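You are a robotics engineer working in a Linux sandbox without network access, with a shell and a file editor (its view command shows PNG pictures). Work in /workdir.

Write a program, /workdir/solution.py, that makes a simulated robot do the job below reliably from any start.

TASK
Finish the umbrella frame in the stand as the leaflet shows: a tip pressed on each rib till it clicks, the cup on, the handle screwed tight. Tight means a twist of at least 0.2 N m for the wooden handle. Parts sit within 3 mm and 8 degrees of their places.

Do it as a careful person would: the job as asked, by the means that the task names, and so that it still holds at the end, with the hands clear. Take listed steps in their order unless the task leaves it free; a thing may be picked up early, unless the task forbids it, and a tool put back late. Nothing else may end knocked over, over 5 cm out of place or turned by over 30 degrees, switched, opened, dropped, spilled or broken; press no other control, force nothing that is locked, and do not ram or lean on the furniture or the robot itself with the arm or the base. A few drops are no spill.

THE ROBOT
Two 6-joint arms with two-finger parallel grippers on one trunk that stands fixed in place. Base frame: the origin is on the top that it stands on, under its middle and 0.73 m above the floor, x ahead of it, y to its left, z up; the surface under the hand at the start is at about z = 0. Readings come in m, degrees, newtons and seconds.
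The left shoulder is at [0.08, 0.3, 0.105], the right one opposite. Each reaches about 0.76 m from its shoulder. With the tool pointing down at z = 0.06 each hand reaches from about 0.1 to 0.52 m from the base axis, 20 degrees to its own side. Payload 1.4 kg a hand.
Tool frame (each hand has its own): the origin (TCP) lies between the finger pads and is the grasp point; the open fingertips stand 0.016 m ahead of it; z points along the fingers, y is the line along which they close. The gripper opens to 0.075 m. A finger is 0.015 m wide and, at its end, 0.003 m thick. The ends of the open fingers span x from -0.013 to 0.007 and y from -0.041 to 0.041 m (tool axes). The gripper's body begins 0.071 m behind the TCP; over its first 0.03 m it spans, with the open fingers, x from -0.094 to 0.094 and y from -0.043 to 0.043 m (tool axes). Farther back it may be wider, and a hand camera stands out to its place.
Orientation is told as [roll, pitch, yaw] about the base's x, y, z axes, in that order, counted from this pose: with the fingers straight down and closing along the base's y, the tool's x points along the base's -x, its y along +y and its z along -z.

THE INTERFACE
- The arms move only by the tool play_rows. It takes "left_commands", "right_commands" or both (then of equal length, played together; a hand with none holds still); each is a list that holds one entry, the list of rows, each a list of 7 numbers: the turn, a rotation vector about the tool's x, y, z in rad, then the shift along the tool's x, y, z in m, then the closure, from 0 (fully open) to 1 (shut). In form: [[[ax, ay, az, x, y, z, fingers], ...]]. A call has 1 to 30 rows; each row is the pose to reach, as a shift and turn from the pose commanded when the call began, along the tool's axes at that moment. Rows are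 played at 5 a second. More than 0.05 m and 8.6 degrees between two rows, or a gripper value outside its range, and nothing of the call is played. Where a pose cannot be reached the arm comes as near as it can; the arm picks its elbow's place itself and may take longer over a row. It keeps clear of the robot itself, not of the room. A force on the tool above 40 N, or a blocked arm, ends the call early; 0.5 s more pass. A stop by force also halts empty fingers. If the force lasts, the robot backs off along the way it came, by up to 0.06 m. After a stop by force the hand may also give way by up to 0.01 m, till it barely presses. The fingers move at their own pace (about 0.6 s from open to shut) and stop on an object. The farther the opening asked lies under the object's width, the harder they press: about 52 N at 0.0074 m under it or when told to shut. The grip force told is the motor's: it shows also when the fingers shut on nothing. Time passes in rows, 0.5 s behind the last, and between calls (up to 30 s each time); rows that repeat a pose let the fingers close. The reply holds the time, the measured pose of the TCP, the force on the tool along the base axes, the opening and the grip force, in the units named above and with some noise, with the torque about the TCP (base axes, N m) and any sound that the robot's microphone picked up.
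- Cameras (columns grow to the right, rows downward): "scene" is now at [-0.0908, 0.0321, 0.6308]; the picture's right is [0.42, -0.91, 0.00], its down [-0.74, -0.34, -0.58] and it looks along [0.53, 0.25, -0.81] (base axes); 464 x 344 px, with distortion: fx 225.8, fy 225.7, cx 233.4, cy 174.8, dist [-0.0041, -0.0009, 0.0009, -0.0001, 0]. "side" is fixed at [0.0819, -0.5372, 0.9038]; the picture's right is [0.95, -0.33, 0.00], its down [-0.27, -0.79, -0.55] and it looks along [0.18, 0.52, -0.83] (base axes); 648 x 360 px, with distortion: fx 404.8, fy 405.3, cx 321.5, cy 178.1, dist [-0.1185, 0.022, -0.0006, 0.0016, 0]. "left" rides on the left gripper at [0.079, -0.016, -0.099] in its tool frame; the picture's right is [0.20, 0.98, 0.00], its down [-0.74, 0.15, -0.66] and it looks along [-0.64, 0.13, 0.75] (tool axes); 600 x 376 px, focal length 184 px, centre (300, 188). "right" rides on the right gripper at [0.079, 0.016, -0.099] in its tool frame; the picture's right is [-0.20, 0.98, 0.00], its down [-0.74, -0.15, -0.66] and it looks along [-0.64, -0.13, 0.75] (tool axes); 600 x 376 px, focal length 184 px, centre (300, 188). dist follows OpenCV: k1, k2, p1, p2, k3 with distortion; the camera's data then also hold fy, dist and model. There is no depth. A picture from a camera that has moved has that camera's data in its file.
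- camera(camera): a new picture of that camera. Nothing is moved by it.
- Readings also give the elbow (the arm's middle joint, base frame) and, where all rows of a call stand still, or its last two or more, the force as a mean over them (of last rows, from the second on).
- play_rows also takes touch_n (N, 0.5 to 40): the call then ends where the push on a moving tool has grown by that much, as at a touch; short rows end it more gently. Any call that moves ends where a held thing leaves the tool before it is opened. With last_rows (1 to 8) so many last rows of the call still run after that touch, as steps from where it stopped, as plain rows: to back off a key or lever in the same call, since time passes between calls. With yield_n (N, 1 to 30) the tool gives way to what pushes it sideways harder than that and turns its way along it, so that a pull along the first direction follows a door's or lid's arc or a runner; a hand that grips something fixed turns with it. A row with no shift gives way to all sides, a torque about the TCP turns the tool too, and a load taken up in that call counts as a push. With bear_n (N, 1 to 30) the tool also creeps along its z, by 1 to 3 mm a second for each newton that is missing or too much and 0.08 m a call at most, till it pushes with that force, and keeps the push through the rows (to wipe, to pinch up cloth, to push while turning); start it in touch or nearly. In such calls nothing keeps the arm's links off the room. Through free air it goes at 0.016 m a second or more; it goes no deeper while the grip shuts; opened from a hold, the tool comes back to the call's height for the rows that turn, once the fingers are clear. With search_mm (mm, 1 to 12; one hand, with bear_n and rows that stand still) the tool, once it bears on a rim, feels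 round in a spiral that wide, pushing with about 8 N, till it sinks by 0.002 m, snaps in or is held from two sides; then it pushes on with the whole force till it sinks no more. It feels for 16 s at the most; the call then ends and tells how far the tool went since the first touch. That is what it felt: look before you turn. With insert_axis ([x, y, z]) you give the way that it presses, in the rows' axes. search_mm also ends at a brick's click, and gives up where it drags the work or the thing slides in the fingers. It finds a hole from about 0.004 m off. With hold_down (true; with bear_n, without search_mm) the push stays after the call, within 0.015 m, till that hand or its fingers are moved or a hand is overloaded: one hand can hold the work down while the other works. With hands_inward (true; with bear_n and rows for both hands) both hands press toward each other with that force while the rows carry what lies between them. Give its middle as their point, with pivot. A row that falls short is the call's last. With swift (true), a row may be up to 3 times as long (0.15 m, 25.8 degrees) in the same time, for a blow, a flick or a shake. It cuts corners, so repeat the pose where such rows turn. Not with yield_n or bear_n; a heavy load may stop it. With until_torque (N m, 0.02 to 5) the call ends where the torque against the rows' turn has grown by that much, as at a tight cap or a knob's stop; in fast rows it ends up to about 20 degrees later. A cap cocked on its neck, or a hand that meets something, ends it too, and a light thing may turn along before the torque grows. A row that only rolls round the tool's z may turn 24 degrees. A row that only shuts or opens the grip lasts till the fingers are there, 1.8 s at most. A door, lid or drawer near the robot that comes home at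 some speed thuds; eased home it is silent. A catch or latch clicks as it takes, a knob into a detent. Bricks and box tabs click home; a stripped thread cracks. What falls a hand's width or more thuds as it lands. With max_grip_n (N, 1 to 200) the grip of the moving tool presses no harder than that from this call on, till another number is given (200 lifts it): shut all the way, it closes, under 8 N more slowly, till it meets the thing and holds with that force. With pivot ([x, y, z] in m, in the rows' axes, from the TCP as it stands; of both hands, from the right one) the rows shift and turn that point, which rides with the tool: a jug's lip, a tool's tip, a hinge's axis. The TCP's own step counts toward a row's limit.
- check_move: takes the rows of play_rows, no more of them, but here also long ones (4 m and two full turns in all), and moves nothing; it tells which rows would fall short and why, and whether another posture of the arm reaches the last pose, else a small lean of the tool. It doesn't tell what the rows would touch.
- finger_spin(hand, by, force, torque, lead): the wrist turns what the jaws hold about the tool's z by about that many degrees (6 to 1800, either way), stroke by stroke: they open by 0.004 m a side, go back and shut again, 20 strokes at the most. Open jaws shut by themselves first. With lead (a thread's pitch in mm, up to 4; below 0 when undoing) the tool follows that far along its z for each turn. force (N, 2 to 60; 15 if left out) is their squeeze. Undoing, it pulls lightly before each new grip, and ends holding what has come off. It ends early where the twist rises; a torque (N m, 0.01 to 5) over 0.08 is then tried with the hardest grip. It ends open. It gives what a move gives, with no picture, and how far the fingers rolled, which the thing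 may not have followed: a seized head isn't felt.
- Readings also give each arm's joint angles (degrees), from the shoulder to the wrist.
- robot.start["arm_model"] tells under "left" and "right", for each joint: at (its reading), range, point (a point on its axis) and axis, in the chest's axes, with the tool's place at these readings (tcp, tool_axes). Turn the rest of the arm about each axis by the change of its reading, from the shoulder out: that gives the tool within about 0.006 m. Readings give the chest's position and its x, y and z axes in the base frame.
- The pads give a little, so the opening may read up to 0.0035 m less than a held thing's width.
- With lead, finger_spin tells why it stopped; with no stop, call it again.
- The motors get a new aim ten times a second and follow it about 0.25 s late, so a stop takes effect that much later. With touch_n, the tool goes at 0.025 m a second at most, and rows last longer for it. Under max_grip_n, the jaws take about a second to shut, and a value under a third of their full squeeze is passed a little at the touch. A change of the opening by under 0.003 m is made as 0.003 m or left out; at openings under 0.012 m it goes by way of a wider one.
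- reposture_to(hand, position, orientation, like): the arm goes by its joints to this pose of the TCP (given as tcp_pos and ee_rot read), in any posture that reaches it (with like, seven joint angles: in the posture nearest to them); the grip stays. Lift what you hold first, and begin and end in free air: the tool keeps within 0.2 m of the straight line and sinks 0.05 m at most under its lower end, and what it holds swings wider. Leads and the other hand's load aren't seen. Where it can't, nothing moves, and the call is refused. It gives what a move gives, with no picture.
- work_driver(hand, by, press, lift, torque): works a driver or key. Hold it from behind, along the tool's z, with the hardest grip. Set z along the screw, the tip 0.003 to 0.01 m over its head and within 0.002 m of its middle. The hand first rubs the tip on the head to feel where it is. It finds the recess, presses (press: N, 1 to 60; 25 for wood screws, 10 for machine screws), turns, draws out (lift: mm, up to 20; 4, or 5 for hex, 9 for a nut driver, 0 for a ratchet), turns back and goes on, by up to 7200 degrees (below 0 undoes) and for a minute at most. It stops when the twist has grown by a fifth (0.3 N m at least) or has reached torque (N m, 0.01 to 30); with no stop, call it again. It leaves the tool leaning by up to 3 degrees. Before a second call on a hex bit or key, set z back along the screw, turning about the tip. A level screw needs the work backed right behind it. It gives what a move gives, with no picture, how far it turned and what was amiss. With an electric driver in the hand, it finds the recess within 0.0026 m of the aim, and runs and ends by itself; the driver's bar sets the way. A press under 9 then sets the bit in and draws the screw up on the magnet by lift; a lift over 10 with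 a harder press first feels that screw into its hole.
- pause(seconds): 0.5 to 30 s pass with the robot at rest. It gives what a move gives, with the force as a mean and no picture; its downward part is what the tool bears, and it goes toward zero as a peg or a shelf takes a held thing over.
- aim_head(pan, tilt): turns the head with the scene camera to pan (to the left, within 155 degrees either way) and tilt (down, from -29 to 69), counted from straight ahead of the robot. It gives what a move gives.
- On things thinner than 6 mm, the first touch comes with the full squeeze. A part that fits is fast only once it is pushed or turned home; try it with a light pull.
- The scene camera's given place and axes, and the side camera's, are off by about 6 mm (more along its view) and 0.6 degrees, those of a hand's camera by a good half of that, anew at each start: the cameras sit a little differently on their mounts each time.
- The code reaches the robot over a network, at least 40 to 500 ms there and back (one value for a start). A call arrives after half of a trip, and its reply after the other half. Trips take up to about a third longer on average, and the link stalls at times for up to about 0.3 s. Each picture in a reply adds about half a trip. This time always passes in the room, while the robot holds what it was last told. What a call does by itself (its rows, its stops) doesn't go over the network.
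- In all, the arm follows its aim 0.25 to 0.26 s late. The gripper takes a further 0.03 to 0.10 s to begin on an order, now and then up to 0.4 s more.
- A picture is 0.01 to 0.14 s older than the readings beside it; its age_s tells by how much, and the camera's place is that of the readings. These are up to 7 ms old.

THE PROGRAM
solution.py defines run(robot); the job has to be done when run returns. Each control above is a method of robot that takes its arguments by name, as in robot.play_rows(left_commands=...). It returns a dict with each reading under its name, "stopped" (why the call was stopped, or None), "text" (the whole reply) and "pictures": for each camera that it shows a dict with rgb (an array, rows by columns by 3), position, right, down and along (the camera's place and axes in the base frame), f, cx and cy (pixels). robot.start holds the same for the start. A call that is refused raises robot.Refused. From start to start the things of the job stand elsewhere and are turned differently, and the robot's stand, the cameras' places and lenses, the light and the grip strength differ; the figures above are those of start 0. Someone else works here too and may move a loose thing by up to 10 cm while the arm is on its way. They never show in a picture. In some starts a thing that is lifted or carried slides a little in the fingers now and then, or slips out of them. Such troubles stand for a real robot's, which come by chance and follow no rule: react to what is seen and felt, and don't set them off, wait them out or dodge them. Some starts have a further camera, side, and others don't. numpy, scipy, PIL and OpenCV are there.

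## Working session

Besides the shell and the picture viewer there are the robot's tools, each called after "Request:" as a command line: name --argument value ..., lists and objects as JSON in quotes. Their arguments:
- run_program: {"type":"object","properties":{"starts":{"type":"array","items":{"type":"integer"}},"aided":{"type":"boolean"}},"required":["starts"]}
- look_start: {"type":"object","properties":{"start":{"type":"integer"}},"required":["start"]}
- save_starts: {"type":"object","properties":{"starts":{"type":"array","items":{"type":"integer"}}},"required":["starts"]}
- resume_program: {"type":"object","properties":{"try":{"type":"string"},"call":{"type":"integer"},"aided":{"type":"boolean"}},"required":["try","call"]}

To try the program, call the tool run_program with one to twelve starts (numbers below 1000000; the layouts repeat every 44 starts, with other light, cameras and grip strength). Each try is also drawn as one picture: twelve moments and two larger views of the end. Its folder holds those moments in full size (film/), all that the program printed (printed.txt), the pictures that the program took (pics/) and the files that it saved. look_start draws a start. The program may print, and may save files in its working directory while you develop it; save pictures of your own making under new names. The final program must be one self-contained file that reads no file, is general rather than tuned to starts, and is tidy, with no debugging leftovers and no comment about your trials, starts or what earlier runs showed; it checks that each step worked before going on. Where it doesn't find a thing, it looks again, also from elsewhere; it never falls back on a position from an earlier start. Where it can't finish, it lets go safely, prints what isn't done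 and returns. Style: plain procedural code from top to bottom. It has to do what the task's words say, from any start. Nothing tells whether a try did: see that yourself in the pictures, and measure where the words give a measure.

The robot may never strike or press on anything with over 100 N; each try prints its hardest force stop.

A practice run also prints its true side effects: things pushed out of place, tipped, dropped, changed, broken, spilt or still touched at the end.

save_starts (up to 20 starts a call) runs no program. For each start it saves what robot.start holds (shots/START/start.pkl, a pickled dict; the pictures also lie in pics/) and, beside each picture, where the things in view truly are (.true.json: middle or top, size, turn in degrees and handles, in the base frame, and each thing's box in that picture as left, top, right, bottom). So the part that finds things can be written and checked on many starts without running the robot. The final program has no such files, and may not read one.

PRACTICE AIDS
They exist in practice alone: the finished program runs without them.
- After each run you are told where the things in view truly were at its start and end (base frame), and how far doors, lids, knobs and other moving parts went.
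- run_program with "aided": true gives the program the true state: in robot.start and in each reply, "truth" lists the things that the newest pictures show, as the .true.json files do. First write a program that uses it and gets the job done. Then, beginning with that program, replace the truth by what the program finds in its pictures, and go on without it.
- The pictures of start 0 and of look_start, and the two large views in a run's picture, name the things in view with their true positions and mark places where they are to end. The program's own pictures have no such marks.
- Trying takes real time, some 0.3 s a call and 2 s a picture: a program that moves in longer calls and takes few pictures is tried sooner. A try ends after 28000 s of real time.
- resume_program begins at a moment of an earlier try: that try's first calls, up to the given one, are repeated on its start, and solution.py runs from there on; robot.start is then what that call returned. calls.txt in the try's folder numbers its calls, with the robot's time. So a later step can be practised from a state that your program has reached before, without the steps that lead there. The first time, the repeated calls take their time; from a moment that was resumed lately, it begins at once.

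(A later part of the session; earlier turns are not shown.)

```bash
cd /workdir && sed -n 420,860p solution.py
```

```text
        rows.append([*map(float, last), *map(float, R0.T @ (p - p0)), closure])
    return {side + "_commands": [rows]}


def take(reply):
    LINK["reply"] = reply
    LINK["heard"] += str(reply.get("heard", "")) + " "


def anchor(side, pose=None):
    """After a stop the commanded pose is known only roughly; this commands it, or another pose, anew in absolute terms."""
    if not ARM[side]["adrift"]:
        return
    p, R = pose or ARM[side]["command"]
    turn = Rotation.from_matrix(R @ DOWN_POSE.T).as_euler("xyz", degrees=True)
    like = np.insert(np.degrees(ik(side, p, R)), 2, 0.0)
    try:
        reply = LINK["robot"].reposture_to(hand=side, position=[*map(float, p)], orientation=[*map(float, turn)], like=[*map(float, like)])
    except LINK["robot"].Refused:
        return
    ARM[side].update(command=(p, R), adrift=False)
    take(reply)


def play(side, poses, **options):
    """Plays the poses as rows; tells whether they all were played."""
    for i in range(0, len(poses), 30):
        batch = poses[i:i + 30]
        reply = LINK["robot"].play_rows(**rows_to(side, batch), **options)
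        ARM[side]["command"] = batch[-1]
        take(reply)
        short = re.search(r"out of reach.*?row (\d+)", reply["text"])
        if reply["stopped"]:
            for each in SIGN:
                ARM[each].update(command=read_pose(each), adrift=True)
            return False
        if short:
            ARM[side].update(command=batch[int(short[1]) - 1], adrift=True)
            anchor(side, read_pose(side))
            return False
    return True


def reachable(side, poses, ahead=()):
    """Asks the robot whether it would play these poses and those ahead of them, with the fingers as wide as they now are;
    None if the last is out of reach by any way."""
    poses = [*poses[::-math.ceil(len(poses) / (30 - len(ahead)))][::-1], *ahead]
    try:
        reply = LINK["robot"].check_move(**rows_to(side, poses))
    except LINK["robot"].Refused:
        return False
    return None if "no clear posture" in reply["text"] else "fall short" not in reply["text"]


def joint_line(side, qa, qb, step=0.04, turn=8 * DEG):
    """Poses along a straight line in the joints, no farther apart than step and turn."""
    n = 1
    while True:
        poses = [fk(side, qa + (qb - qa) * k / n) for k in range(n + 1)]
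        worst = max(max(norm(b[0] - a[0]) / step, norm(rotvec(a[1].T @ b[1])) / turn) for a, b in zip(poses, poses[1:]))
        if worst < 1:
            return poses[1:]
        n = max(n + 1, math.ceil(n * worst))


def through(side, points, **pace):
    """Poses from the present command through these joint values."""
    points = [commanded(side), *np.clip(points, *LIMITS.T)]
    return [pose for qa, qb in zip(points, points[1:]) for pose in joint_line(side, qa, qb, **pace)]


def led(side, points):
    """The commands that take joints with friction through these values, which begin where they are."""
    return [q + friction_lag(side, q, np.tanh((qb - qa) / 0.002)) for qa, qb in zip(points, points[1:]) for q in (qa, qb)]


def find_way(side, start, goal, room, refused, margin, count):
    """Joint values to pass through on a short way that keeps a margin from the room, or None.
    It tries the straight way unless that was refused, then ways by so many random poses at a time and by poses that the arm came by."""
    arm = ARM[side]
    opening = max(arm["opening"], LINK["reply"][side + "_grip_width"])
    ends = [(fk(side, q)[0], clearance(side, q, opening, room, arm["held"])) for q in (start, goal)]

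    def free(q):
        p = fk(side, q)[0]
        need = min(margin, *(0.8 * gap - 0.002 + 0.15 * norm(p - end) for end, gap in ends))
        return clearance(side, q, opening, room, arm["held"]) >= need

    def open_between(qa, qb):
        n = 2 + int(norm((qb - qa) * weights) / 0.012)
        return all(free(qa + (qb - qa) * t) for t in RANDOM.permutation(np.arange(1, n) / n))

    weights = np.array([0.45, 0.4, 0.35, 0.25, 0.18, 0.13])
    nodes, verdicts = [start, goal], {(0, 1): False} if refused else {}
    for spread in (0, 0.15, 0.3, 0.5, 0.7):
        more = arm["trail"][-8:] + [PARKED] if spread == 0.3 else []
        for _ in range(count if spread else 0):
            q = start + (goal - start) * RANDOM.choice([0, 1, RANDOM.random()], p=[0.3, 0.3, 0.4])
            more.append(q + spread * (RANDOM.normal(size=6) * [0.6, 0.6, 0.7, 0.8, 0.9, 1.3] + [0, -0.7, -0.3, 0, 0, 0]))
        nodes += [q for q in more if slack(q) > min(2 * DEG, slack(start), slack(goal)) and free(q)]
        cost = cdist(nodes * weights, nodes * weights) + 0.02
        for _ in range(2 * count):
            for edge, is_open in verdicts.items():
                if not is_open:
                    cost[edge] = cost[edge[::-1]] = 0
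            length, before = dijkstra(cost, indices=0, return_predecessors=True)
            if not np.isfinite(length[1]):
                break
            way = [1]
            while way[0]:
                way.insert(0, before[way[0]])
            for edge in map(tuple, map(sorted, zip(way, way[1:]))):
                if edge not in verdicts:
                    verdicts[edge] = open_between(nodes[edge[0]], nodes[edge[1]])
                if not verdicts[edge]:
                    break
            else:
                return [nodes[i] for i in way[1:]]
    return None


def back_out(side):
    """Draws a hand straight up or back where it stands in touch with something."""
    def room_at(q):
        return clearance(side, q, LINK["reply"][side + "_grip_width"], obstacles(), ARM[side]["held"]) if slack(q) > -5 * DEG else -1.0

    p, R = tool(side)
    for way, far in itertools.product((UP, unit(UP - R[:, 2]), -R[:, 2]), (0.025, 0.045)) if room_at(joints_now(side)) < -0.001 else ():
        if room_at(joints_for(side, p + way * far, R)) > 0.003:
            slide(side, p + way * far, R, step=0.008)
            break


def travel(side, goal, opening=None, then=(), make_room=True):
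    """Takes the arm to these joint values, clear of everything, if it can go on from there; tells whether it arrived."""
    arm, other = ARM[side], OTHER[side]
    opening = arm["opening"] if opening is None else opening
    near_base = norm((fk(side, goal)[0] - arm_base(other))[:2]) < 0.17
    blocked = min(apart(arm_balls(side, q, opening), arm_balls(other, joints_now(other), ARM[other]["opening"])) for q in (goal, *then)) < 0.03
    back_out(side)
    anchor(side)
    if opening < arm["opening"] - 0.005:
        grip(side, opening)
    for attempt in range(4):
        if (near_base or blocked or attempt == 1) and make_room:
            park(other, TURNED_AWAY if near_base else PARKED)
        start, room, before, verdict = joints_now(side), obstacles(arm=other), arm["opening"], None
        arm["opening"] = opening
        way = next(filter(None, (find_way(side, start, goal, room, attempt > 1, *effort) for effort in EFFORTS)), None)
        if way:
            poses = through(side, led(side, [start] + way))
            verdict = reachable(side, poses, [fk(side, q) for q in (goal, *then)])
            if verdict:
                arm["trail"] += [start] + way
                return play(side, poses + poses[-1:])
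        arm["opening"] = before
        if verdict is None and (attempt or not make_room or is_parked(other)):
            break
    return False


def slide(side, p, R, step=0.012):
    """Takes the tool along a straight line."""
    p0, R0 = tool(side)
    turn = rotvec(R @ R0.T)
    n = math.ceil(max(norm(p - p0) / step, norm(turn) / (5 * DEG), 1))
    line = [joints_for(side, p0 + (p - p0) * k / n, rot(turn * k / n) @ R0) for k in range(n + 1)]
    if any(q is None for q in line):
        return False
    points = led(side, line)[1::2]
    return play(side, through(side, points + points[-1:]))


def settle(side, p, R, tolerance, tries=5, above=UP):
    """Comes down on a pose again and again, as the joints stick, and learns from each miss how far they trail."""
    goal, higher = joints_for(side, p, R), joints_for(side, p + above * 0.007, R)
    if goal is None or higher is None:
        return False
    ways = np.where(goal - higher < -1e-4, -1.0, 1.0)
    run_up = goal - higher + ways * 0.6 * DEG
    anchor(side)
    for _ in range(tries):
        back, aim = led(side, [joints_now(side), goal - run_up])[1], goal + friction_lag(side, goal, ways)
        if not play(side, through(side, [back, back] + [aim - share * run_up for share in (1, 0.6, 0.35, 0.2, 0.1, 0.04, 0.01, 0)], step=0.03)):
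            return False
        short, miss = ways * (goal - joints_now(side)), tool(side)[0] - p
        ARM[side]["drag"] = np.clip(ARM[side]["drag"] + 0.45 * short * [ways > 0, ways < 0], -0.8 * DEG, 0.8 * DEG)
        if norm(miss[:2]) < tolerance and abs(miss[2]) < 0.002:
            break
    return True


def creep(side, shift, step=0.003):
    """Goes on by a small shift, keeping the lead that the command has over the joints."""
    p, R = tool(side)
    n = max(math.ceil(norm(shift) / step), 1)
    line = [joints_for(side, p + shift * k / n, R) for k in range(n + 1)]
    if any(q is None for q in line):
        return False
    points = [commanded(side) + q - line[0] for q in line[1:]]
    return play(side, through(side, points + points[-1:]))


def ease_off(side):
    play(side, through(side, [joints_now(side)] * 2))


def grip(side, opening, **options):
    """Opens or shuts the fingers where they are; tells how wide they end."""
    ARM[side]["opening"] = opening
    play(side, [ARM[side]["command"]] * 3, **options)
    return LINK["reply"][side + "_grip_width"]


def is_parked(side):
    return min(norm(posture - joints_now(side)) for posture in (PARKED, TURNED_AWAY)) < 0.1


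def park(side, posture=PARKED):
    """Takes an arm out to its own side, high above the table."""
    return norm(posture - joints_now(side)) < 0.1 or travel(side, posture, make_room=False)


# ---------------------------------------------------------------- pictures and edges

STEPS = np.arange(-10, 10.01, 0.5)
# Straight edges of the open left hand in its tool frame, from one end to the other.
FINGER_EDGES = np.array([
    [7.4, -39.5, 10.7, 7.5, -43.5, -10.9], [7.1, -44.9, -16.0, 7.2, -60.4, -52.7], [7.4, -61.3, -55.0, 7.6, -61.5, -61.0],
    [4.8, -60.7, -62.8, -38.0, -61.0, -62.6], [-14.8, -37.5, 7.6, -68.7, -42.0, -40.5], [7.2, 39.9, 9.5, 7.5, 43.6, -13.3],
    [7.5, 45.1, -18.1, 7.1, 57.2, -45.7], [6.1, 60.3, -51.7, 6.5, 60.0, -68.0], [-23.7, 40.1, 1.1, -60.8, 45.3, -27.5],
    [-5.1, -28.6, -68.6, -5.7, -0.6, -68.5], [5.4, 5.8, -63.3, 5.9, 14.8, -63.5], [3.2, 60.4, -69.9, -17.4, 57.7, -69.6]]) / 1000


def make_view(picture):
    """A picture with its camera: place p, axes R, focal lengths f and centre c."""
    u, _, vt = np.linalg.svd(np.array([picture["right"], picture["down"], picture["along"]], float).T)
    return dict(rgb=cv2.GaussianBlur(np.asarray(picture["rgb"], np.float32), (0, 0), 0.6), size=np.shape(picture["rgb"])[:2],
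                p=np.array(picture["position"], float), R=u @ vt, f=np.array([picture["f"], picture.get("fy", picture["f"])], float),
                c=np.array([picture["cx"] - 0.5, picture["cy"] - 0.5]), dist=np.array(picture.get("dist", np.zeros(5)), float))


def project(view, points):
    X = (np.asarray(points, float) - view["p"]) @ view["R"]
    n = X[..., :2] / np.maximum(X[..., 2:], 1e-3)
    if view["dist"].any():
        k1, k2, p1, p2, k3 = view["dist"]
        x, y = n[..., 0], n[..., 1]
        r2 = np.minimum(x * x + y * y, 2.5)
        g = 1 + r2 * (k1 + r2 * (k2 + r2 * k3))
        n = np.stack([x * g + 2 * p1 * x * y + p2 * (r2 + 2 * x * x), y * g + p1 * (r2 + 2 * y * y) + 2 * p2 * x * y], -1)
    return n * view["f"] + view["c"]


def ray(view, uv):
    n = (np.asarray(uv, float).reshape(-1, 2) - view["c"]) / view["f"]
    if view["dist"].any():
        n = cv2.undistortPoints(n[:, None], np.eye(3), view["dist"])[:, 0]
    d = np.c_[n, np.ones(len(n))] @ view["R"].T
    return (d / np.linalg.norm(d, axis=1, keepdims=True)).reshape(np.shape(uv)[:-1] + (3,))


def on_level(view, uv, z):
    d = ray(view, uv)
    return view["p"] + d * ((z - view["p"][2]) / np.minimum(d[..., 2:], -1e-3))


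def sample(image, uv):
    flat = np.clip(uv, -1e4, 1e4).astype(np.float32).reshape(-1, 2)
    rows = np.pad(flat, ((0, 256 - len(flat) % 256), (0, 0))).reshape(-1, 256, 2)
    values = cv2.remap(image, rows, None, cv2.INTER_LINEAR, borderMode=cv2.BORDER_REPLICATE)
    return values.reshape((-1,) + image.shape[2:])[:len(flat)].reshape(np.shape(uv)[:-1] + image.shape[2:])


def inside(view, uv, margin=3):
    h, w = view["size"]
    return (uv[..., 0] > margin) & (uv[..., 0] < w - 1 - margin) & (uv[..., 1] > margin) & (uv[..., 1] < h - 1 - margin)


def moved(view, shift, turn=np.zeros(3)):
    return dict(view, p=view["p"] + shift, R=rot(turn) @ view["R"])


def normals(view, sites):
    """Where sites (point, tangent, half width) lie in the picture, and their normals there."""
    uv = project(view, sites[:, :3])
    t = project(view, sites[:, :3] + sites[:, 3:6] * 1e-4) - uv
    t /= np.linalg.norm(t, axis=1, keepdims=True) + 1e-12
    return uv, np.c_[-t[:, 1], t[:, 0]]


def measure(view, sites, sigma):
    """Finds the edge, or for a site with a width the dark line, next to each site: pixels, normals and weights."""
    uv, n = normals(view, sites)
    along = np.c_[n[:, 1], -n[:, 0]][:, None] * 0.7
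    grid = uv[:, None] + STEPS[None, :, None] * n[:, None]
    profile = sum(sample(view["rgb"], grid + k * along) for k in (-1, 0, 1)) / 3
    response = np.zeros(profile.shape[:2])
    response[:, 1:-1] = np.sqrt(((profile[:, 2:] - profile[:, :-2]) ** 2).mean(2))
    for i in np.nonzero(sites[:, 6])[0]:
        w = int(np.clip(round(2 * sites[i, 6] * view["f"][0] / norm(sites[i, :3] - view["p"]) + 2), 3, 8))
        grey = profile[i].mean(1)
        left, right = grey[:-2 * w] - grey[w:-w], grey[2 * w:] - grey[w:-w]
        response[i] = np.pad(0.3 * (np.maximum(np.minimum(left, right), 0) + np.maximum((left + right) / 2, 0)), w)
    peak = np.pad((response[:, 1:-1] >= response[:, 2:]) & (response[:, 1:-1] > response[:, :-2]), ((0, 0), (1, 1)))
    strength = response / (response + 6)
    score = peak * strength * np.exp(-0.5 * (STEPS / sigma) ** 2)
    i, k = np.arange(len(sites)), np.clip(score.argmax(1), 1, len(STEPS) - 2)
    a, b, c = response[i, k - 1], response[i, k], response[i, k + 1]
    offset = STEPS[k] + 0.25 * np.clip((a - c) / np.minimum(a - 2 * b + c, -1e-6), -1, 1)
    return uv + offset[:, None] * n, n, strength[i, k] ** 2 * (score[i, k] > 0.01) * inside(view, uv)


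def edge_directions(view):
    """For each pixel, the direction of its edge with the angle doubled, so that it doesn't matter which side is the brighter."""
    gx, gy = (cv2.Sobel(view["rgb"], cv2.CV_32F, *order, ksize=3) / 8 for order in ((1, 0), (0, 1)))
    twice = np.dstack([(gx * gx - gy * gy).mean(2), (2 * gx * gy).mean(2)])
    return cv2.GaussianBlur(twice / ((gx * gx + gy * gy).mean(2) + 16)[..., None], (0, 0), 1.2)


def doubled(n):
    return np.c_[n[:, 0] ** 2 - n[:, 1] ** 2, 2 * n[:, 0] * n[:, 1]]


def best_shift(view, directions, sites, reach):
    """The shift in pixels under which the sites best meet edges of their direction, and how well."""
    uv, n = normals(view, sites)
    seen = inside(view, uv, 0)
    padded = cv2.copyMakeBorder(directions, reach, reach, reach, reach, cv2.BORDER_CONSTANT)
    score = np.zeros((2 * reach + 1, 2 * reach + 1))
    for (u, v), direction in zip(np.round(uv[seen]).astype(int), doubled(n[seen])):
        score += padded[v:v + 2 * reach + 1, u:u + 2 * reach + 1] @ direction
    v, u = np.unravel_index(score.argmax(), score.shape)
    return np.array([u - reach, v - reach], float), score.max() / max(seen.sum(), 60)


def gradients(view, points, n):
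    """How many pixels each point moves along its normal for a shift of a metre."""
    X = (points - view["p"]) @ view["R"]
    return np.c_[n, -(n * X[:, :2]).sum(1) / X[:, 2]] * view["f"][0] / X[:, 2:] @ view["R"].T


def fit_view(view, prior, sites_from, doubt, sigmas):
    """Moves a camera till known edges meet the picture's; doubt is how far the prior's place and axes may be off."""
    info = np.diag(np.repeat(doubt, 3) ** -2.0)
    for sigma in sigmas:
        sites = sites_from(view["p"])
        points = sites[:, :3]
        found, n, w = measure(view, sites, sigma)
        for _ in range(4):
            miss = ((found - project(view, points)) * n).sum(1)
            g = gradients(view, points, n)
            J = np.c_[-g, np.cross(g, points - view["p"])]
            weight = w / (1 + (miss / (0.35 * sigma)) ** 2) / 0.6 ** 2
            back = np.r_[prior["p"] - view["p"], rotvec(prior["R"] @ view["R"].T)]
            view = moved(view, *np.linalg.solve(J.T * weight @ J + info, J.T @ (weight * miss) + info @ back).reshape(2, 3))
    return view, float((w * np.exp(-(miss / 0.5) ** 2)).sum() / max(inside(view, project(view, points)).sum(), 60))


def line_sites(a, b, n, half_width=0.0):
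    return np.array([np.r_[a + t * (b - a), unit(b - a), half_width] for t in np.linspace(0, 1, n)])


def stand_sites(eye):
    """The stand's edges as an eye sees them; the eye and the sites count from the middle of its foot."""
    a = np.radians(np.arange(2.5, 360, 5))
    circle = np.c_[np.cos(a), np.sin(a), 0 * a, -np.sin(a), np.cos(a), 0 * a, 0 * a]
    toward = circle[:, :3] @ eye
    near, far = (RING_TOP, RING_BOTTOM) if eye[2] > RING_BOTTOM else (RING_BOTTOM, RING_TOP)
    sites = [circle[shown] * [r, r, 1, 1, 1, 1, 1] + [0, 0, z, 0, 0, 0, 0] for r, z, shown in (
        (RING_OUT, near, (toward < RING_OUT) | (toward > RING_OUT + 0.02)), (RING_OUT, far, toward > RING_OUT),
        (RING_IN, near, (toward > RING_IN) | (toward < RING_IN - 0.02)), (RING_IN, far, toward < RING_IN - 0.02),
        (FOOT_R, FOOT_H, toward < FOOT_R), (FOOT_R, 0.0, toward > FOOT_R))]
    for k in range(8):
        foot, bare = rib_spot(k), SHAPES["tip"]["seat"] if k in WORLD["tipped"] else RIB_TOP
        sites.append(line_sites(foot + UP * (RING_TOP + 0.003), foot + UP * (bare - 0.003), 4 if k in WORLD["tipped"] else 7, RIB_R))
    posts = [(spot, POST_R, 0.025, RING_BOTTOM - 0.01, 10) for spot in post_spots()]
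    for foot, r, low, high, n in posts + [(0 * UP, SHAFT_R, 0.17, 0.182, 3)] * (not WORLD["on stud"]):
        across = unit(np.cross(UP, eye - foot)) * r
        sites += [line_sites(foot + s * across + UP * low, foot + s * across + UP * high, n) for s in (-1, 1)]
    sites = np.vstack(sites)
    hidden = np.zeros(len(sites), bool)
    for z in (RING_TOP, RING_BOTTOM):
        t = (z - eye[2]) / (sites[:, 2] - eye[2] + 1e-9)
        r = np.hypot(*(eye[:2] + t[:, None] * (sites[:, :2] - eye[:2])).T)
        hidden |= (t > 0) & (t < 0.93) & (r > RING_IN - 0.002) & (r < RING_OUT + 0.002)
    return sites[~hidden]


def fit_to_stand(view, stand, doubt):
    """The view with its camera placed by the stand's edges, and how well they fit."""
    view = moved(view, -stand)
    sites, directions, aim = stand_sites(view["p"]), edge_directions(view), UP * 0.15 - view["p"]
    reach = int(view["f"][0] * 2.2 * math.hypot(doubt[1], doubt[0] / norm(aim))) + 3
    guesses = []
    for nearer, roll in itertools.product((-1.2, 0, 1.2), (-1.4, 0, 1.4) if doubt[1] > 0.02 else (0,)):
        guess = moved(view, unit(aim) * nearer * doubt[0], unit(aim) * roll * doubt[1])
        shift, score = best_shift(guess, directions, sites, reach)
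        uv = project(guess, UP * 0.15)
        guesses.append((score, moved(guess, 0, np.cross(ray(guess, uv + shift), ray(guess, uv)))))
    guesses.sort(key=lambda g: -g[0])
    view, score = max((fit_view(g, view, stand_sites, doubt, (3, 2, 2, 1.5, 1, 1)) for _, g in guesses[:3]), key=lambda f: f[1])
    return moved(view, stand), score


def fit_to_fingers(view, side):
    """Places a hand's camera, given in the tool frame, by the edges of the open fingers."""
    sites = np.vstack([line_sites(a, b, 8) for a, b in FINGER_EDGES.reshape(-1, 2, 3) * [1, SIGN[side], 1]])
    directions, n = cv2.GaussianBlur(edge_directions(view), (0, 0), 2.0), normals(view, sites)[1]
    shifts = np.array(list(itertools.product(np.arange(-0.014, 0.0141, 0.0014), repeat=3)))
    met = sample(directions, project(view, sites[:, :3] - shifts[:, None]))
    scores = (met * doubled(n)).sum((1, 2))
    fits = [fit_view(moved(view, shifts[i]), view, lambda eye: sites, (0.004, 0.006), (4, 3, 2, 1.5, 1)) for i in np.argsort(-scores)[:3]]
    return max(fits, key=lambda f: f[1])


@functools.cache
def skin(kind):
    """Points and normals all over a part that stands at the origin: along its profile, then round its axis."""
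    profile = np.array(SHAPES[kind]["profile"]) / 1000
    corners, rows = np.vstack([profile[0] * [1, 0], profile, profile[-1] * [1, 0]]), []
    for a, b in zip(corners, corners[1:]):
        (dh, dr), n = unit(b - a), 2 + int(16 * norm(b - a) / SHAPES[kind]["height"])
        rows += [[(r, 0, h), (dh, 0, -dr)] for h, r in np.linspace(a, b, n)]
    return np.stack([(np.array(rows) @ rz(a).T).reshape(-1, 6) for a in np.linspace(0, 2 * math.pi, 49)], 1)


def outline(eye, part):
    """Sites on the outline of a part and on the rims of the end that shows."""
    shape, axes, mesh = SHAPES[part["kind"]], turn_onto(UP, part["axis"]), skin(part["kind"])
    eye = (eye - part["base"]) @ axes
    facing, sites = ((eye - mesh[..., :3]) * mesh[..., 3:]).sum(2), []
    for a, b in ((np.s_[1:], np.s_[:-1]), (np.s_[:, 1:], np.s_[:, :-1])):
        edge = facing[a] * facing[b] < 0
        t = (facing[a][edge] / (facing[a][edge] - facing[b][edge]))[:, None]
        points, normal = np.hsplit(mesh[a][edge] * (1 - t) + mesh[b][edge] * t, 2)
        sites.append(np.c_[points, np.cross(normal, eye - points)])
    turns = np.linspace(0, 2 * math.pi, 40)
    circle = np.c_[np.cos(turns), np.sin(turns), 0 * turns, -np.sin(turns), np.cos(turns), 0 * turns]
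    sites = np.vstack(sites + [circle * r + [0, 0, h, 0, 0, 0] for h, r, way in shape["rims"] if way * unit(eye - UP * h)[2] > 0.25])
    sight = unit(eye - UP * shape["height"] / 2)
```

```bash
cd /workdir && sed -n 860,1310p solution.py
```

```text
    sight = unit(eye - UP * shape["height"] / 2)
    cells = np.round(sites[:, :3] @ turn_onto(UP, sight)[:, :2] / (0.0015 if part["kind"] == "tip" else 0.003))
    before = sites[:, None, :3] + sight * np.linspace(0.1, 1, 8)[:, None] * shape["height"]
    depth = np.interp(before[..., 2], *np.transpose(shape["profile"]) / 1000, 0, 0) - np.hypot(before[..., 0], before[..., 1])
    sites, cells = sites[depth.max(1) < 0.0003], cells[depth.max(1) < 0.0003]
    points, tangents = np.hsplit(sites[np.unique(cells @ [1, 1000], return_index=True)[1]], 2)
    return np.c_[part["base"] + points @ axes.T, tangents / np.linalg.norm(tangents, axis=1, keepdims=True) @ axes.T, 0 * points[:, 0]]


def fit_part(views, part, doubt, sigmas, shift=0.0):
    """Fits a part's place and axis to its outline, beginning a shift away; doubt is how far its grip point may be off
    sideways and in height, and how far it may be tilted and turned."""
    about = SHAPES[part["kind"]]["grip"][0]
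    point0, axis0 = point_of(part, about), part["axis"]
    point, axis = point0 + shift, axis0
    info = np.diag(np.repeat(doubt, (2, 1, 2, 1)) ** -2.0)
    for sigma in sigmas:
        found, turn = [], np.eye(3)
        for view in views:
            sites = outline(view["p"], dict(part, base=point - about * axis, axis=axis))
            sites = sites[visible(view, sites[:, :3])]
            found.append((view, sites[:, :3] - point, *measure(view, sites, sigma)))
        for _ in range(4):
            H, b, scores = info + 1e8 * np.outer(*[np.r_[0, 0, 0, axis]] * 2), info @ np.r_[point0 - point, np.cross(axis, axis0)], []
            for view, arms, pixels, n, w in found:
                arms = arms @ turn.T
                miss = ((pixels - project(view, point + arms)) * n).sum(1)
                g = gradients(view, point + arms, n)
                J = np.c_[g, np.cross(arms, g)]
                weight = w / (1 + (miss / (0.4 * sigma)) ** 2) / 0.5 ** 2
                H, b = H + J.T * weight @ J, b + J.T @ (weight * miss)
                scores.append(float((w * np.exp(-(miss / 0.6) ** 2)).sum() / max(len(w), 20)))
            step = np.linalg.solve(H, b)
            point, turn, axis = point + step[:3], rot(step[3:]) @ turn, rot(step[3:]) @ axis
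    return dict(part, base=point - about * axis, axis=axis), scores


def track(views, poses, shifts, doubt, trust=0.0):
    """The best fit of a part near any of these poses, shifted by any of these shifts, and how well each view shows it.
    The first pose is the expected one; a fit with another axis has to be better by the trust in that."""
    def surprise(part):
        return trust * (1 - math.exp(-(angle_between(part["axis"], poses[0]["axis"]) / (12 * DEG)) ** 2))

    scores = np.zeros((len(poses), len(shifts))) - [[surprise(pose)] for pose in poses]
    for view in views:
        directions = edge_directions(view)
        for i, pose in enumerate(poses):
            sites = outline(view["p"], pose)
            n, shown = normals(view, sites)[1], visible(view, sites[:, :3])
            met = sample(directions, project(view, sites[:, :3] + shifts[:, None]))
            scores[i] += (met * doubled(n)).sum(2) @ shown / max(shown.sum(), 25)
            if pose["kind"] != "cup":
                scores[i] += 0.4 * seen_as(view, pose["kind"], part_balls(pose)[:, :3] + shifts[:, None]).mean(1)
    likely = {0, *np.argsort(-scores.max(1))[:3]}
    fits = [fit_part(views, poses[i], doubt, (2.5, 2, 1.5, 1, 1), shifts[scores[i].argmax()]) for i in likely]
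    return max(fits, key=lambda fit: sum(fit[1]) - surprise(fit[0]))


# ---------------------------------------------------------------- taking pictures

def picture_from(camera):
    """A new view, with the arms as they stood for it."""
    reply = LINK["robot"].camera(camera=camera)
    view = dict(make_view(reply["pictures"][camera]), camera=camera)
    view["arms"] = np.vstack([arm_balls(side, joints_now(side), 0.0)[FINGER_BALLS:] for side in SIGN])
    view["hands"] = {side: (*tool(side), LINK["reply"][side + "_grip_width"]) for side in SIGN}
    return view


def find_mount(side):
    """Measures where a hand's camera sits, against its own fingers."""
    view, (p, R) = picture_from(side), read_pose(side)
    nominal = dict(view, p=R.T @ (view["p"] - p), R=R.T @ view["R"])
    fitted, score = fit_to_fingers(nominal, side)
    if ARM[side]["mount"] is None or score > ARM[side]["mount"][2]:
        ARM[side].update(mount=(fitted["p"], fitted["R"], score), lens={key: view[key] for key in ("f", "c", "dist", "size")})
    return score > 0.42


def place_view(view, side, q):
    p, R = true_pose(side, q)
    view.update(p=p + R @ ARM[side]["mount"][0], R=R @ ARM[side]["mount"][1], side=side, q=q, tool=(p, R))
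    return view


def look(side):
    """A picture from a hand, placed by the arm's joints."""
    return place_view(picture_from(side), side, joints_now(side))


def view_from(side, q, other_q):
    """The view, without its picture, that a hand's camera would have with both arms at these joint values."""
    joints, widths = {side: q, OTHER[side]: other_q}, {side: WIDEST, OTHER[side]: LINK["reply"][OTHER[side] + "_grip_width"]}
    p, R = true_pose(side, q)
    return dict(ARM[side]["lens"], p=p + R @ ARM[side]["mount"][0], R=R @ ARM[side]["mount"][1],
                arms=np.vstack([arm_balls(each, joints[each], 0.0)[FINGER_BALLS:] for each in SIGN]),
                hands={each: (*true_pose(each, joints[each]), widths[each]) for each in SIGN})


def look_at_stand(side):
    """A picture from a hand, placed by the stand in it; None where the stand isn't made out."""
    view, known = look(side), len(ARM[side]["seen"])
    fitted, score = fit_to_stand(view, WORLD["stand"], (0.012, 0.06) if known == 0 else (0.005, 0.025) if known < 4 else (0.003, 0.012))
    R = fitted["R"] @ ARM[side]["mount"][1].T
    fitted["tool"] = (fitted["p"] - R @ ARM[side]["mount"][0], R)
    return fitted if score > 0.22 else None


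def follow_stand(views):
    """Moves the stand's model where the hands' views show that it has slid or turned; tells whether it had."""
    turns = np.radians(np.arange(-25, 25.1, 0.5))
    scores, places = np.zeros(len(turns)), []
    for view in views:
        p, R = true_pose(view["side"], view["q"])
        back, eye, directions = rotvec(R @ view["tool"][1].T)[2], view["p"] - WORLD["stand"], edge_directions(view)
        circled = [dict(view, p=rz(back - turn) @ eye, R=rz(back - turn) @ view["R"]) for turn in turns]
        edges = [normals(each, stand_sites(each["p"])) for each in circled]
        scores += [(sample(directions, uv) * doubled(n))[inside(view, uv)].sum() / len(uv) for uv, n in edges]
        places.append(p - rz(back) @ (view["tool"][0] - WORLD["stand"]))
    scores = cv2.GaussianBlur(scores[None], (0, 0), 3.5)[0]
    if scores.max() - np.median(scores) < 0.04:
        return False
    turn, shift = turns[scores.argmax()], (np.mean(places, 0) - WORLD["stand"]) * [1, 1, 0]
    if max(abs(turn) / (3.8 * DEG), norm(shift) / 0.008) * len(views) < 1:
        return False
    WORLD.update(stand=WORLD["stand"] + shift, turn=WORLD["turn"] + turn)
    return True


def look_from_both(side):
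    """Pictures from a hand and from the other, placed by the stand wherever that now is."""
    for _ in range(3):
        views = look_at_stand(side), look_at_stand(OTHER[side])
        if not follow_stand([view for view in views if view]):
            break
    return views


# ---------------------------------------------------------------- getting ready

def begin(robot):
    LINK.update(robot=robot, reply=robot.start, heard="")
    WORLD.update({"turn": 0.0, "doubt": np.array([0.012, 0.012, 0.002]), "table": {}, "boards": [], "parts": [], "refuted": [],
                  "failed": [], "installs": {}, "tipped": set(), "proud": [], "on stud": [], "tight": False})
    for side in SIGN:
        ARM[side] = dict(command=read_pose(side), adrift=True, drag=np.zeros((2, 6)), opening=WIDEST, cal=np.zeros(12), seen=[], held=None,
                         trail=[], mount=None, first=ik(side, *read_pose(side)))


def raise_arm(side):
    """Draws a hand back and up from the table, measures its camera against the wall, and parks it."""
    spot = np.array([0.28, SIGN[side] * BASE_Y, 0.0])
    play(side, through(side, [ik(side, spot + UP * 0.2, tool_axes(0, 30 * DEG))]))
    for lean, height in ((50, 0.33), (70, 0.38), (35, 0.28)):
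        q = ik(side, spot + UP * height, tool_axes(0, lean * DEG))
        play(side, through(side, [q, q]))
        if find_mount(side):
            break
    play(side, through(side, [PARKED, PARKED]))


def find_stand(view):
    """Where the stand is, going by one picture, and how well its edges fit there."""
    directions, guesses = edge_directions(view), []
    for x, y in itertools.product(np.arange(0.15, 0.56, 0.08), np.arange(-0.28, 0.29, 0.08)):
        spot = np.array([x, y, 0.0])
        local = moved(view, -spot)
        shift, score = best_shift(local, directions, stand_sites(local["p"]), int(view["f"][0] * 0.05 / norm(local["p"])) + 2)
        guesses.append((score, spot + on_level(local, project(local, UP * 0.1) + shift, 0.1) * [1, 1, 0]))
    guesses.sort(key=lambda g: -g[0])
    fitted, score, spot = max(((*fit_to_stand(view, spot, (0.012, 0.012)), spot) for _, spot in guesses[:3]), key=lambda f: f[1])
    return on_level(view, project(fitted, spot + UP * 0.08), 0.08) * [1, 1, 0], score


def learn_from(view):
    ARM[view["side"]]["seen"].append((view["q"], *view["tool"]))
    calibrate(view["side"])


def calibrate_arm(side):
    """Looks at the stand from several poses and fits the arm's offsets to them; returns the views."""
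    views, outward = [], yaw_of(WORLD["stand"] - arm_base(side))
    for turn, lean, back, height in ((0, 35, 0.08, 0.26), (35, 35, 0.07, 0.25), (0, 25, 0.03, 0.245), (-35, 35, 0.07, 0.25),
                                     (0, 50, 0.12, 0.22), (20, 45, 0.05, 0.29), (-20, 45, 0.05, 0.29), (0, 40, 0.11, 0.28)):
        yaw = outward + turn * DEG
        q = joints_for(side, WORLD["stand"] - back * heading(yaw) + UP * height, tool_axes(yaw, lean * DEG))
        if len(views) < 5 and slack(q) > 0 and travel(side, q):
            view = look_at_stand(side)
            if view:
                learn_from(view)
                views.append(view)
    return views


def recentre(views):
    """Corrects the stand's place by what both arms say of it, and places the views anew."""
    shift = -np.mean([start_error(side, ARM[side]["cal"]) for side in SIGN], 0) * [1, 1, 0]
    WORLD.update(stand=WORLD["stand"] + shift, doubt=np.full(3, 0.002))
    for side, arm in ARM.items():
        arm["seen"] = [(q, p + shift, R) for q, p, R in arm["seen"]]
        calibrate(side)
    return [moved(view, shift) for view in views]


# ---------------------------------------------------------------- finding things

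COUNT = {"tip": 8, "cup": 1, "handle": 1}
LYING = [math.cos(rise) * heading(yaw) + math.sin(rise) * UP for rise in np.radians([3, -22, 22, -55]) for yaw in np.arange(20) * math.pi / 10]
STANDING = [UP] + [math.cos(0.42) * UP + math.sin(0.42) * heading(yaw) for yaw in np.arange(8) * math.pi / 4]


def ramp(x, low, high):
    return np.clip((x - low) / (high - low), 0, 1)


def level_grid(low, high, step, z=0.0):
    x, y = np.meshgrid(np.arange(low[0], high[0], step), np.arange(low[1], high[1], step), indexing="ij")
    return np.dstack([x, y, np.full(x.shape, z)])


def behind_fingers(eye, points, p, R, width):
    eye, sight = (eye - p) @ R, (points - eye) @ R
    hidden = np.zeros(len(points), bool)
    for side, (beyond, end) in itertools.product((-1, 1), ((0.0012, 0.017), (0.005, 0.014), (0.012, -0.016), (0.022, -0.045))):
        t = (side * (width / 2 + beyond) - eye[1]) / (sight[:, 1] + 1e-9)
        x, z = eye[0] + t * sight[:, 0], eye[2] + t * sight[:, 2]
        hidden |= (t > 0) & (t < 1) & (x < 0.0085) & (z < end) & (z > -0.075) & (x > z - 0.025)
    return hidden


def visible(view, points):
    """Which points are in the picture and not behind an arm, the frame or the leaflet."""
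    eye, flat = view["p"], points.reshape(-1, 3)
    shaft = [(0, 0, z, 0.014) for z in np.arange(0.03, 0.15, 0.02)]
    balls = np.vstack([view["arms"], np.vstack([RING, shaft]) + np.r_[WORLD["stand"], 0], frame_balls(view.get("target"))])
    balls = balls[np.linalg.norm(balls[:, :3] - eye, axis=1) > balls[:, 3] + 0.03].astype(np.float32)
    shown = inside(view, project(view, flat)) & ((flat - eye) @ view["R"][:, 2] > 0.02)
    sight, centres = (flat[shown] - eye).astype(np.float32), balls[:, :3] - eye.astype(np.float32)
    far = np.linalg.norm(sight, axis=1, keepdims=True)
    along = sight / far @ centres.T
    hidden = ((along > np.sqrt((centres ** 2).sum(1) - balls[:, 3] ** 2)) & (along < far)).any(1)
    for hand in view["hands"].values():
        hidden |= behind_fingers(eye, flat[shown], *hand)
    if "leaflet" in WORLD:
        planes = leaflet_solid()[:5]
        toward, outside = sight @ planes[:, :3].T, planes[:, :3] @ eye - planes[:, 3] - 0.004
        t = -outside / (toward + 1e-9)
        hidden |= np.where(toward < 0, t, 0).max(1) < np.where(toward > 0, t, 1).min(1).clip(max=1)
    shown[shown] = ~hidden
    return shown.reshape(points.shape[:-1])


def colours(view):
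    """How much each pixel looks like each thing, going by its colour against the table's."""
    if "colours" not in view:
        grid = level_grid((0.0, -0.45), (0.6, 0.55), 0.012)
        logs = np.log(view["rgb"] + 6)
        below = sample(logs, project(view, grid))[visible(view, grid)]
        if len(below) > 150:
            green = 2 * below[:, 1] - below[:, 0] - below[:, 2]
            WORLD["table"][view["camera"]] = np.median(below[np.abs(green - np.percentile(green, 75)) < 0.04], 0)
        logs = logs - WORLD["table"].get(view["camera"], np.log(np.float32([135, 149, 130])))
        red, blue, light = logs[..., 0] - logs[..., 1], logs[..., 2] - logs[..., 1], logs[..., 1]
        shade = 0.25 if view["camera"] in SIGN else 0.0  # a hand darkens the cup that it looks at
        view["colours"] = dict(
            table=ramp(np.hypot(red, blue), 0.1, 0.05), board=ramp(np.hypot(red - 0.33, blue + 0.23), 0.19, 0.11),
            cup=ramp(np.hypot(red + blue - 0.2, 0.65 * (red - blue + 0.045)), 0.15, 0.09) * ramp(light + shade, -0.4, -0.15),
            tip=ramp(red + 0.6 * blue, 0.33, 0.62),
            handle=ramp(red, 0.12, 0.2) * ramp(red, 0.75, 0.55) * ramp(light, -0.1, -0.35) * ramp(red + 1.3 * blue, 0.04, 0.13))
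    return view["colours"]


def seen_as(view, kind, points):
    return sample(colours(view)[kind], project(view, points))


def find_wall(view):
    """How far ahead the table ends."""
    grid = level_grid(WORLD["stand"][:2] + 0.1, WORLD["stand"][:2] + (0.6, 0.35), 0.005)
    shown = visible(view, grid)
    table = ((seen_as(view, "table", grid) - 0.4) * shown).sum(1)
    return float(grid[np.cumsum(table).argmax(), 0, 0])


def find_leaflet(views, near, reach, step):
    """The leaflet's front left corner and the way it leans, and how well its lower edges show there."""
    corners = level_grid(near[:2] - reach, near[:2] + reach, step).reshape(-1, 1, 3)
    best = (-1.0, None)
    for yaw in np.radians(np.arange(-16, 16.1, 1)):
        along, rising = leaflet_axes(yaw)
        edges = [(along * s, rising) for s in np.linspace(0.01, LEAFLET_WIDTH - 0.01, 14)]
        edges += [(along * s + rising * h, along * way) for h in (0.01, 0.03, 0.05) for s, way in ((0, 1), (LEAFLET_WIDTH, -1))]
        points, inward = np.array(edges).transpose(1, 0, 2)
        score = np.mean([sum(seen_as(view, "table", corners + points - d * inward) - seen_as(view, "table", corners + points + d * inward)
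                             for d in (0.004, 0.01)).mean(1) for view in views], 0) / 2
        best = max(best, (float(score.max()), (corners[score.argmax(), 0], float(yaw))), key=lambda b: b[0])
    return best[1], best[0]


def find_boards(views, low, high, step, boards):
    """Fits the boards (size, yaws to try, where it was last seen or None) to the wood that the views show."""
    grid = level_grid(low, high, step)
    wood, weight = np.zeros(grid.shape[:2], np.float32), np.full(grid.shape[:2], 0.3, np.float32)
    for view in views:
        shown = visible(view, grid[::2, ::2] + UP * 0.006).repeat(2, 0).repeat(2, 1)[:grid.shape[0], :grid.shape[1]]
        footprint = np.minimum(*(seen_as(view, "board", grid + UP * z) for z in (0.001, BOARD_TOP)))
        table = np.maximum(*(seen_as(view, "table", grid + UP * z) for z in (0.001, BOARD_TOP)))
        wood, weight = wood + shown * (footprint - table), weight + shown
    wood, found = (wood / weight).astype(np.float32), []
    for size, yaws, last in boards:
        half = int((math.hypot(*size) / 2 + 0.012) / step)
        around, best = level_grid((-half, -half), (half + 0.5, half + 0.5), 1)[..., :2] * step, (-1.0, None)
        for yaw in yaws:
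            out = (np.abs(around @ rz(yaw)[:2, :2]) - np.array(size) / 2).max(2)
            kernel = (np.clip(-out / step, -0.5, 0.5) * np.where(out > 0, out < 0.012, 0.25 + 0.75 * (out > -0.012))).astype(np.float32)
            score = cv2.filter2D(wood, -1, kernel / np.abs(kernel).sum(), borderType=cv2.BORDER_CONSTANT)
            if last:
                score = score - 60 * (((grid - last["centre"]) ** 2).sum(2) + (0.1 * (yaw - last["yaw"])) ** 2)
            centre = grid.reshape(-1, 3)[score.argmax()]
            best = max(best, (float(score.max()), dict(centre=centre, yaw=float(yaw), size=size, top=BOARD_TOP)), key=lambda b: b[0])
        found.append(dict(best[1], score=best[0]))
        wood[(np.abs((grid - best[1]["centre"]) @ rz(best[1]["yaw"]))[..., :2] < np.array(size) / 2).all(2)] = 0
    return found


def skin_balls(kind, axis):
    """Balls about a part's middle that fill what shows in its own colour; the cup's wall mirrors the table."""
    if kind != "cup":
        return part_balls(dict(kind=kind, base=-axis * SHAPES[kind]["height"] / 2, axis=axis))
    return np.array([(*(turn_onto(UP, axis) @ (0.0135 * heading(a) + UP * 0.0075)), 0.0055) for a in np.arange(12) * math.pi / 6])


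def resting(kind, axis, middles):
    """The height of a part's middle where it rests with this axis on what is under it."""
    points = (skin(kind)[::2, ::4, :3].reshape(-1, 3) - UP * SHAPES[kind]["height"] / 2) @ turn_onto(UP, axis).T
    points = points[np.argsort(points[:, 2])]
    points = points[np.unique(np.round(points[:, :2] / SHAPES[kind]["height"] * 4) @ [1, 100], return_index=True)[1]]
    return (support_under(middles[:, None] + points) - points[:, 2]).max(1)


def match_part(views, images, kind, seed):
    """The poses near a seed in which a resting part's silhouette best covers its colour, the best first."""
    shape = SHAPES[kind]
    step = 0.0012 if kind == "tip" else 0.0022
    half, reach = int(shape["height"] * 0.5 / step + 8), 11
    half += 6 * (kind == "cup")
    middles = level_grid(seed[:2] - reach * step, seed[:2] + reach * step, step).reshape(-1, 3)
    axes = STANDING if kind == "cup" else [UP] + LYING[:None if support_under(seed + 0.04 * np.array(LYING[:20])).any() else 20]
    placed = [middles + np.outer(resting(kind, axis, middles), UP) for axis in axes]
    scores, weight = np.zeros((len(axes), len(middles))), 0.05
    for view, image in zip(views, images):
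        u = unit(np.cross(seed - view["p"], view["R"][:, 1]))
        frame = np.array([u, unit(np.cross(seed - view["p"], u))])
        size = half + 3 * reach
        plane = level_grid((-size, -size), (size + 0.5, size + 0.5), 1)[..., :2] * step
        shown = visible(view, (seed + plane @ frame)[::3, ::3]).repeat(3, 0).repeat(3, 1)[:2 * size + 1, :2 * size + 1]
        share = shown[size - half:size + half, size - half:size + half].mean()
        if share < 0.3:
            continue
        patch = sample(image, project(view, seed + plane @ frame))
        inner, trust = plane[3 * reach:-3 * reach, 3 * reach:-3 * reach], min(1.0, 0.25 / norm(seed - view["p"]))
        weight += trust * share
        for i, axis in enumerate(axes):
            balls = skin_balls(kind, axis)
            out = (np.linalg.norm(inner[:, :, None] - balls[:, :3] @ frame.T, axis=3) - balls[:, 3]).min(2)
            within, rim = ramp(out, step / 2, -step / 2), ramp(out, -step / 2, step / 2) * (out < 3.5 * step)
            response = cv2.filter2D(patch * shown, -1, within / within.sum()) - cv2.filter2D(patch, -1, rim / rim.sum())
            response = (response + cv2.dilate(response, np.ones((5, 5), np.uint8))) / 2
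            scores[i] += trust * sample(response, ((placed[i] - seed) @ frame.T / step + size)[:, ::-1])
    poses = []
    for axis, points, score in zip(axes, placed, scores / weight):
        if 0.1 < abs(axis[2]) < 0.95:
            uphill = unit(axis * [1, 1, 0]) * shape["height"] / 2 * (-2 if kind == "cup" else np.sign(axis[2]))
            score = score - 0.04 - 0.3 * (support_under(points + uphill, 0.002) <= support_under(points - uphill))
        score = score - 0.3 * np.abs(points[:, 2] - points[:, 2].min())
        poses.append(dict(kind=kind, base=points[score.argmax()] - axis * shape["height"] / 2, axis=axis, score=float(score.max())))
    return sorted(poses, key=lambda pose: -pose["score"])


def on_table(views, spot):
    """Whether the table or a board shows on both sides of a spot."""
    ring = spot * [1, 1, 0] + 0.045 * np.array(LYING[:20])
    shown = np.max([visible(view, ring) * np.maximum(seen_as(view, "table", ring), seen_as(view, "board", ring)) for view in views], 0)
    return np.minimum(shown[:10], shown[10:]).max() > 0.4


def erase(view, image, balls):
    for *centre, radius in balls:
        depth = (centre - view["p"]) @ view["R"][:, 2]
        if depth > 0.03:
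            pixel = np.clip(project(view, np.array(centre)), -1e4, 1e4).round().astype(int)
            cv2.circle(image, tuple(pixel), int((radius + 0.003) * view["f"][0] / depth + 1.5), 0, -1)


def find_parts(views, kind, low, high, most):
    """The parts of one kind that the views show within a rectangle of the table, each as a list of likely poses."""
    images = [colours(view)[kind].copy() for view in views]
    corner, (along, rising) = WORLD["leaflet"][0], leaflet_axes(WORLD["leaflet"][1])
    paper = [(*(corner + s * along + h * rising), 0.007) for s in np.linspace(0.005, LEAFLET_WIDTH - 0.005, 42) for h in np.arange(0.005, 0.08, 0.01)]
    for view, image in zip(views, images) if kind == "cup" else ():
        erase(view, image, paper)
    step, size = (0.003, 0.003) if kind == "tip" else (0.005, 0.008)
    grid = level_grid(low, high, step)
    grid[..., 2] = support_under(grid) + {"tip": 0.006, "cup": 0.016, "handle": 0.015}[kind]
    pixels = [project(view, grid) for view in views]
    shown = [visible(view, grid[::2, ::2]).repeat(2, 0).repeat(2, 1)[:grid.shape[0], :grid.shape[1]] for view in views]
    untried, matched, found = grid[..., 0] < WORLD["wall"] - 0.02, 0, []
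    for _ in range(50):
        evidence = sum(s * sample(image, uv) for s, image, uv in zip(shown, images, pixels)) / (sum(shown) + 0.2)
        evidence = cv2.morphologyEx(evidence.astype(np.float32), cv2.MORPH_TOPHAT, np.ones((11, 11), np.uint8))
        evidence = cv2.GaussianBlur(evidence, (0, 0), size / step) * untried
        if evidence.max() < 0.12 or matched == most + 6:
            break
        seed = grid.reshape(-1, 3)[evidence.argmax()]
        untried &= np.linalg.norm(grid - seed, axis=2) > 2.5 * size
        if not on_table(views, seed):
            continue
        poses, matched = match_part(views, images, kind, seed), matched + 1
        if poses[0]["score"] > {"tip": 0.15, "cup": 0.25, "handle": 0.25}[kind]:
            found.append(poses)
            for view, image in zip(views, images):
                erase(view, image, skin_balls(kind, poses[0]["axis"]) + np.r_[middle_of(poses[0]), 0])
    return sorted(found, key=lambda poses: -poses[0]["score"])[:most]


def refine(views, poses):
    """The better of a part's likeliest pose and the one that points the other way, once fitted to the close views that show it."""
    fits = []
    for part in (poses[0], next((pose for pose in poses if pose["axis"] @ poses[0]["axis"] < -0.8), poses[1])):
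        tilt = 0.2 if 0.1 < abs(part["axis"][2]) < 0.95 else 0.02
        each = [fit_part([view], part, (0.005, 0.0005, tilt, 0.2), (4, 3, 2, 1.5, 1, 1)) for view in views]
        weights = np.array([scores[0] for _, scores in each]) ** 2 + 1e-6
        axis, middle = (weights @ [read(fit) for fit, _ in each] / weights.sum() for read in (lambda fit: fit["axis"], middle_of))
        part = dict(part, axis=unit(axis), base=middle - unit(axis) * SHAPES[part["kind"]]["height"] / 2)
        fits.append((math.sqrt(weights.mean()) + part["score"], part))
    return max(fits, key=lambda fit: fit[0])[1]


def shows(view, part):
    """How much of a part's colour a view shows where the part should be."""
    points = skin_balls(part["kind"], part["axis"])[:, :3] + middle_of(part)
    shown = visible(view, points)
    return float((seen_as(view, part["kind"], points) * shown).sum() / max(shown.sum(), 1))


# ---------------------------------------------------------------- keeping track of things

def update_parts(views, low, high, close):
    """Puts what the views show within a rectangle of the table in place of what was known there; distant views only cast doubt."""
    def in_sight(part):
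        within = (low < middle_of(part)[:2]).all() and (middle_of(part)[:2] < high).all()
```

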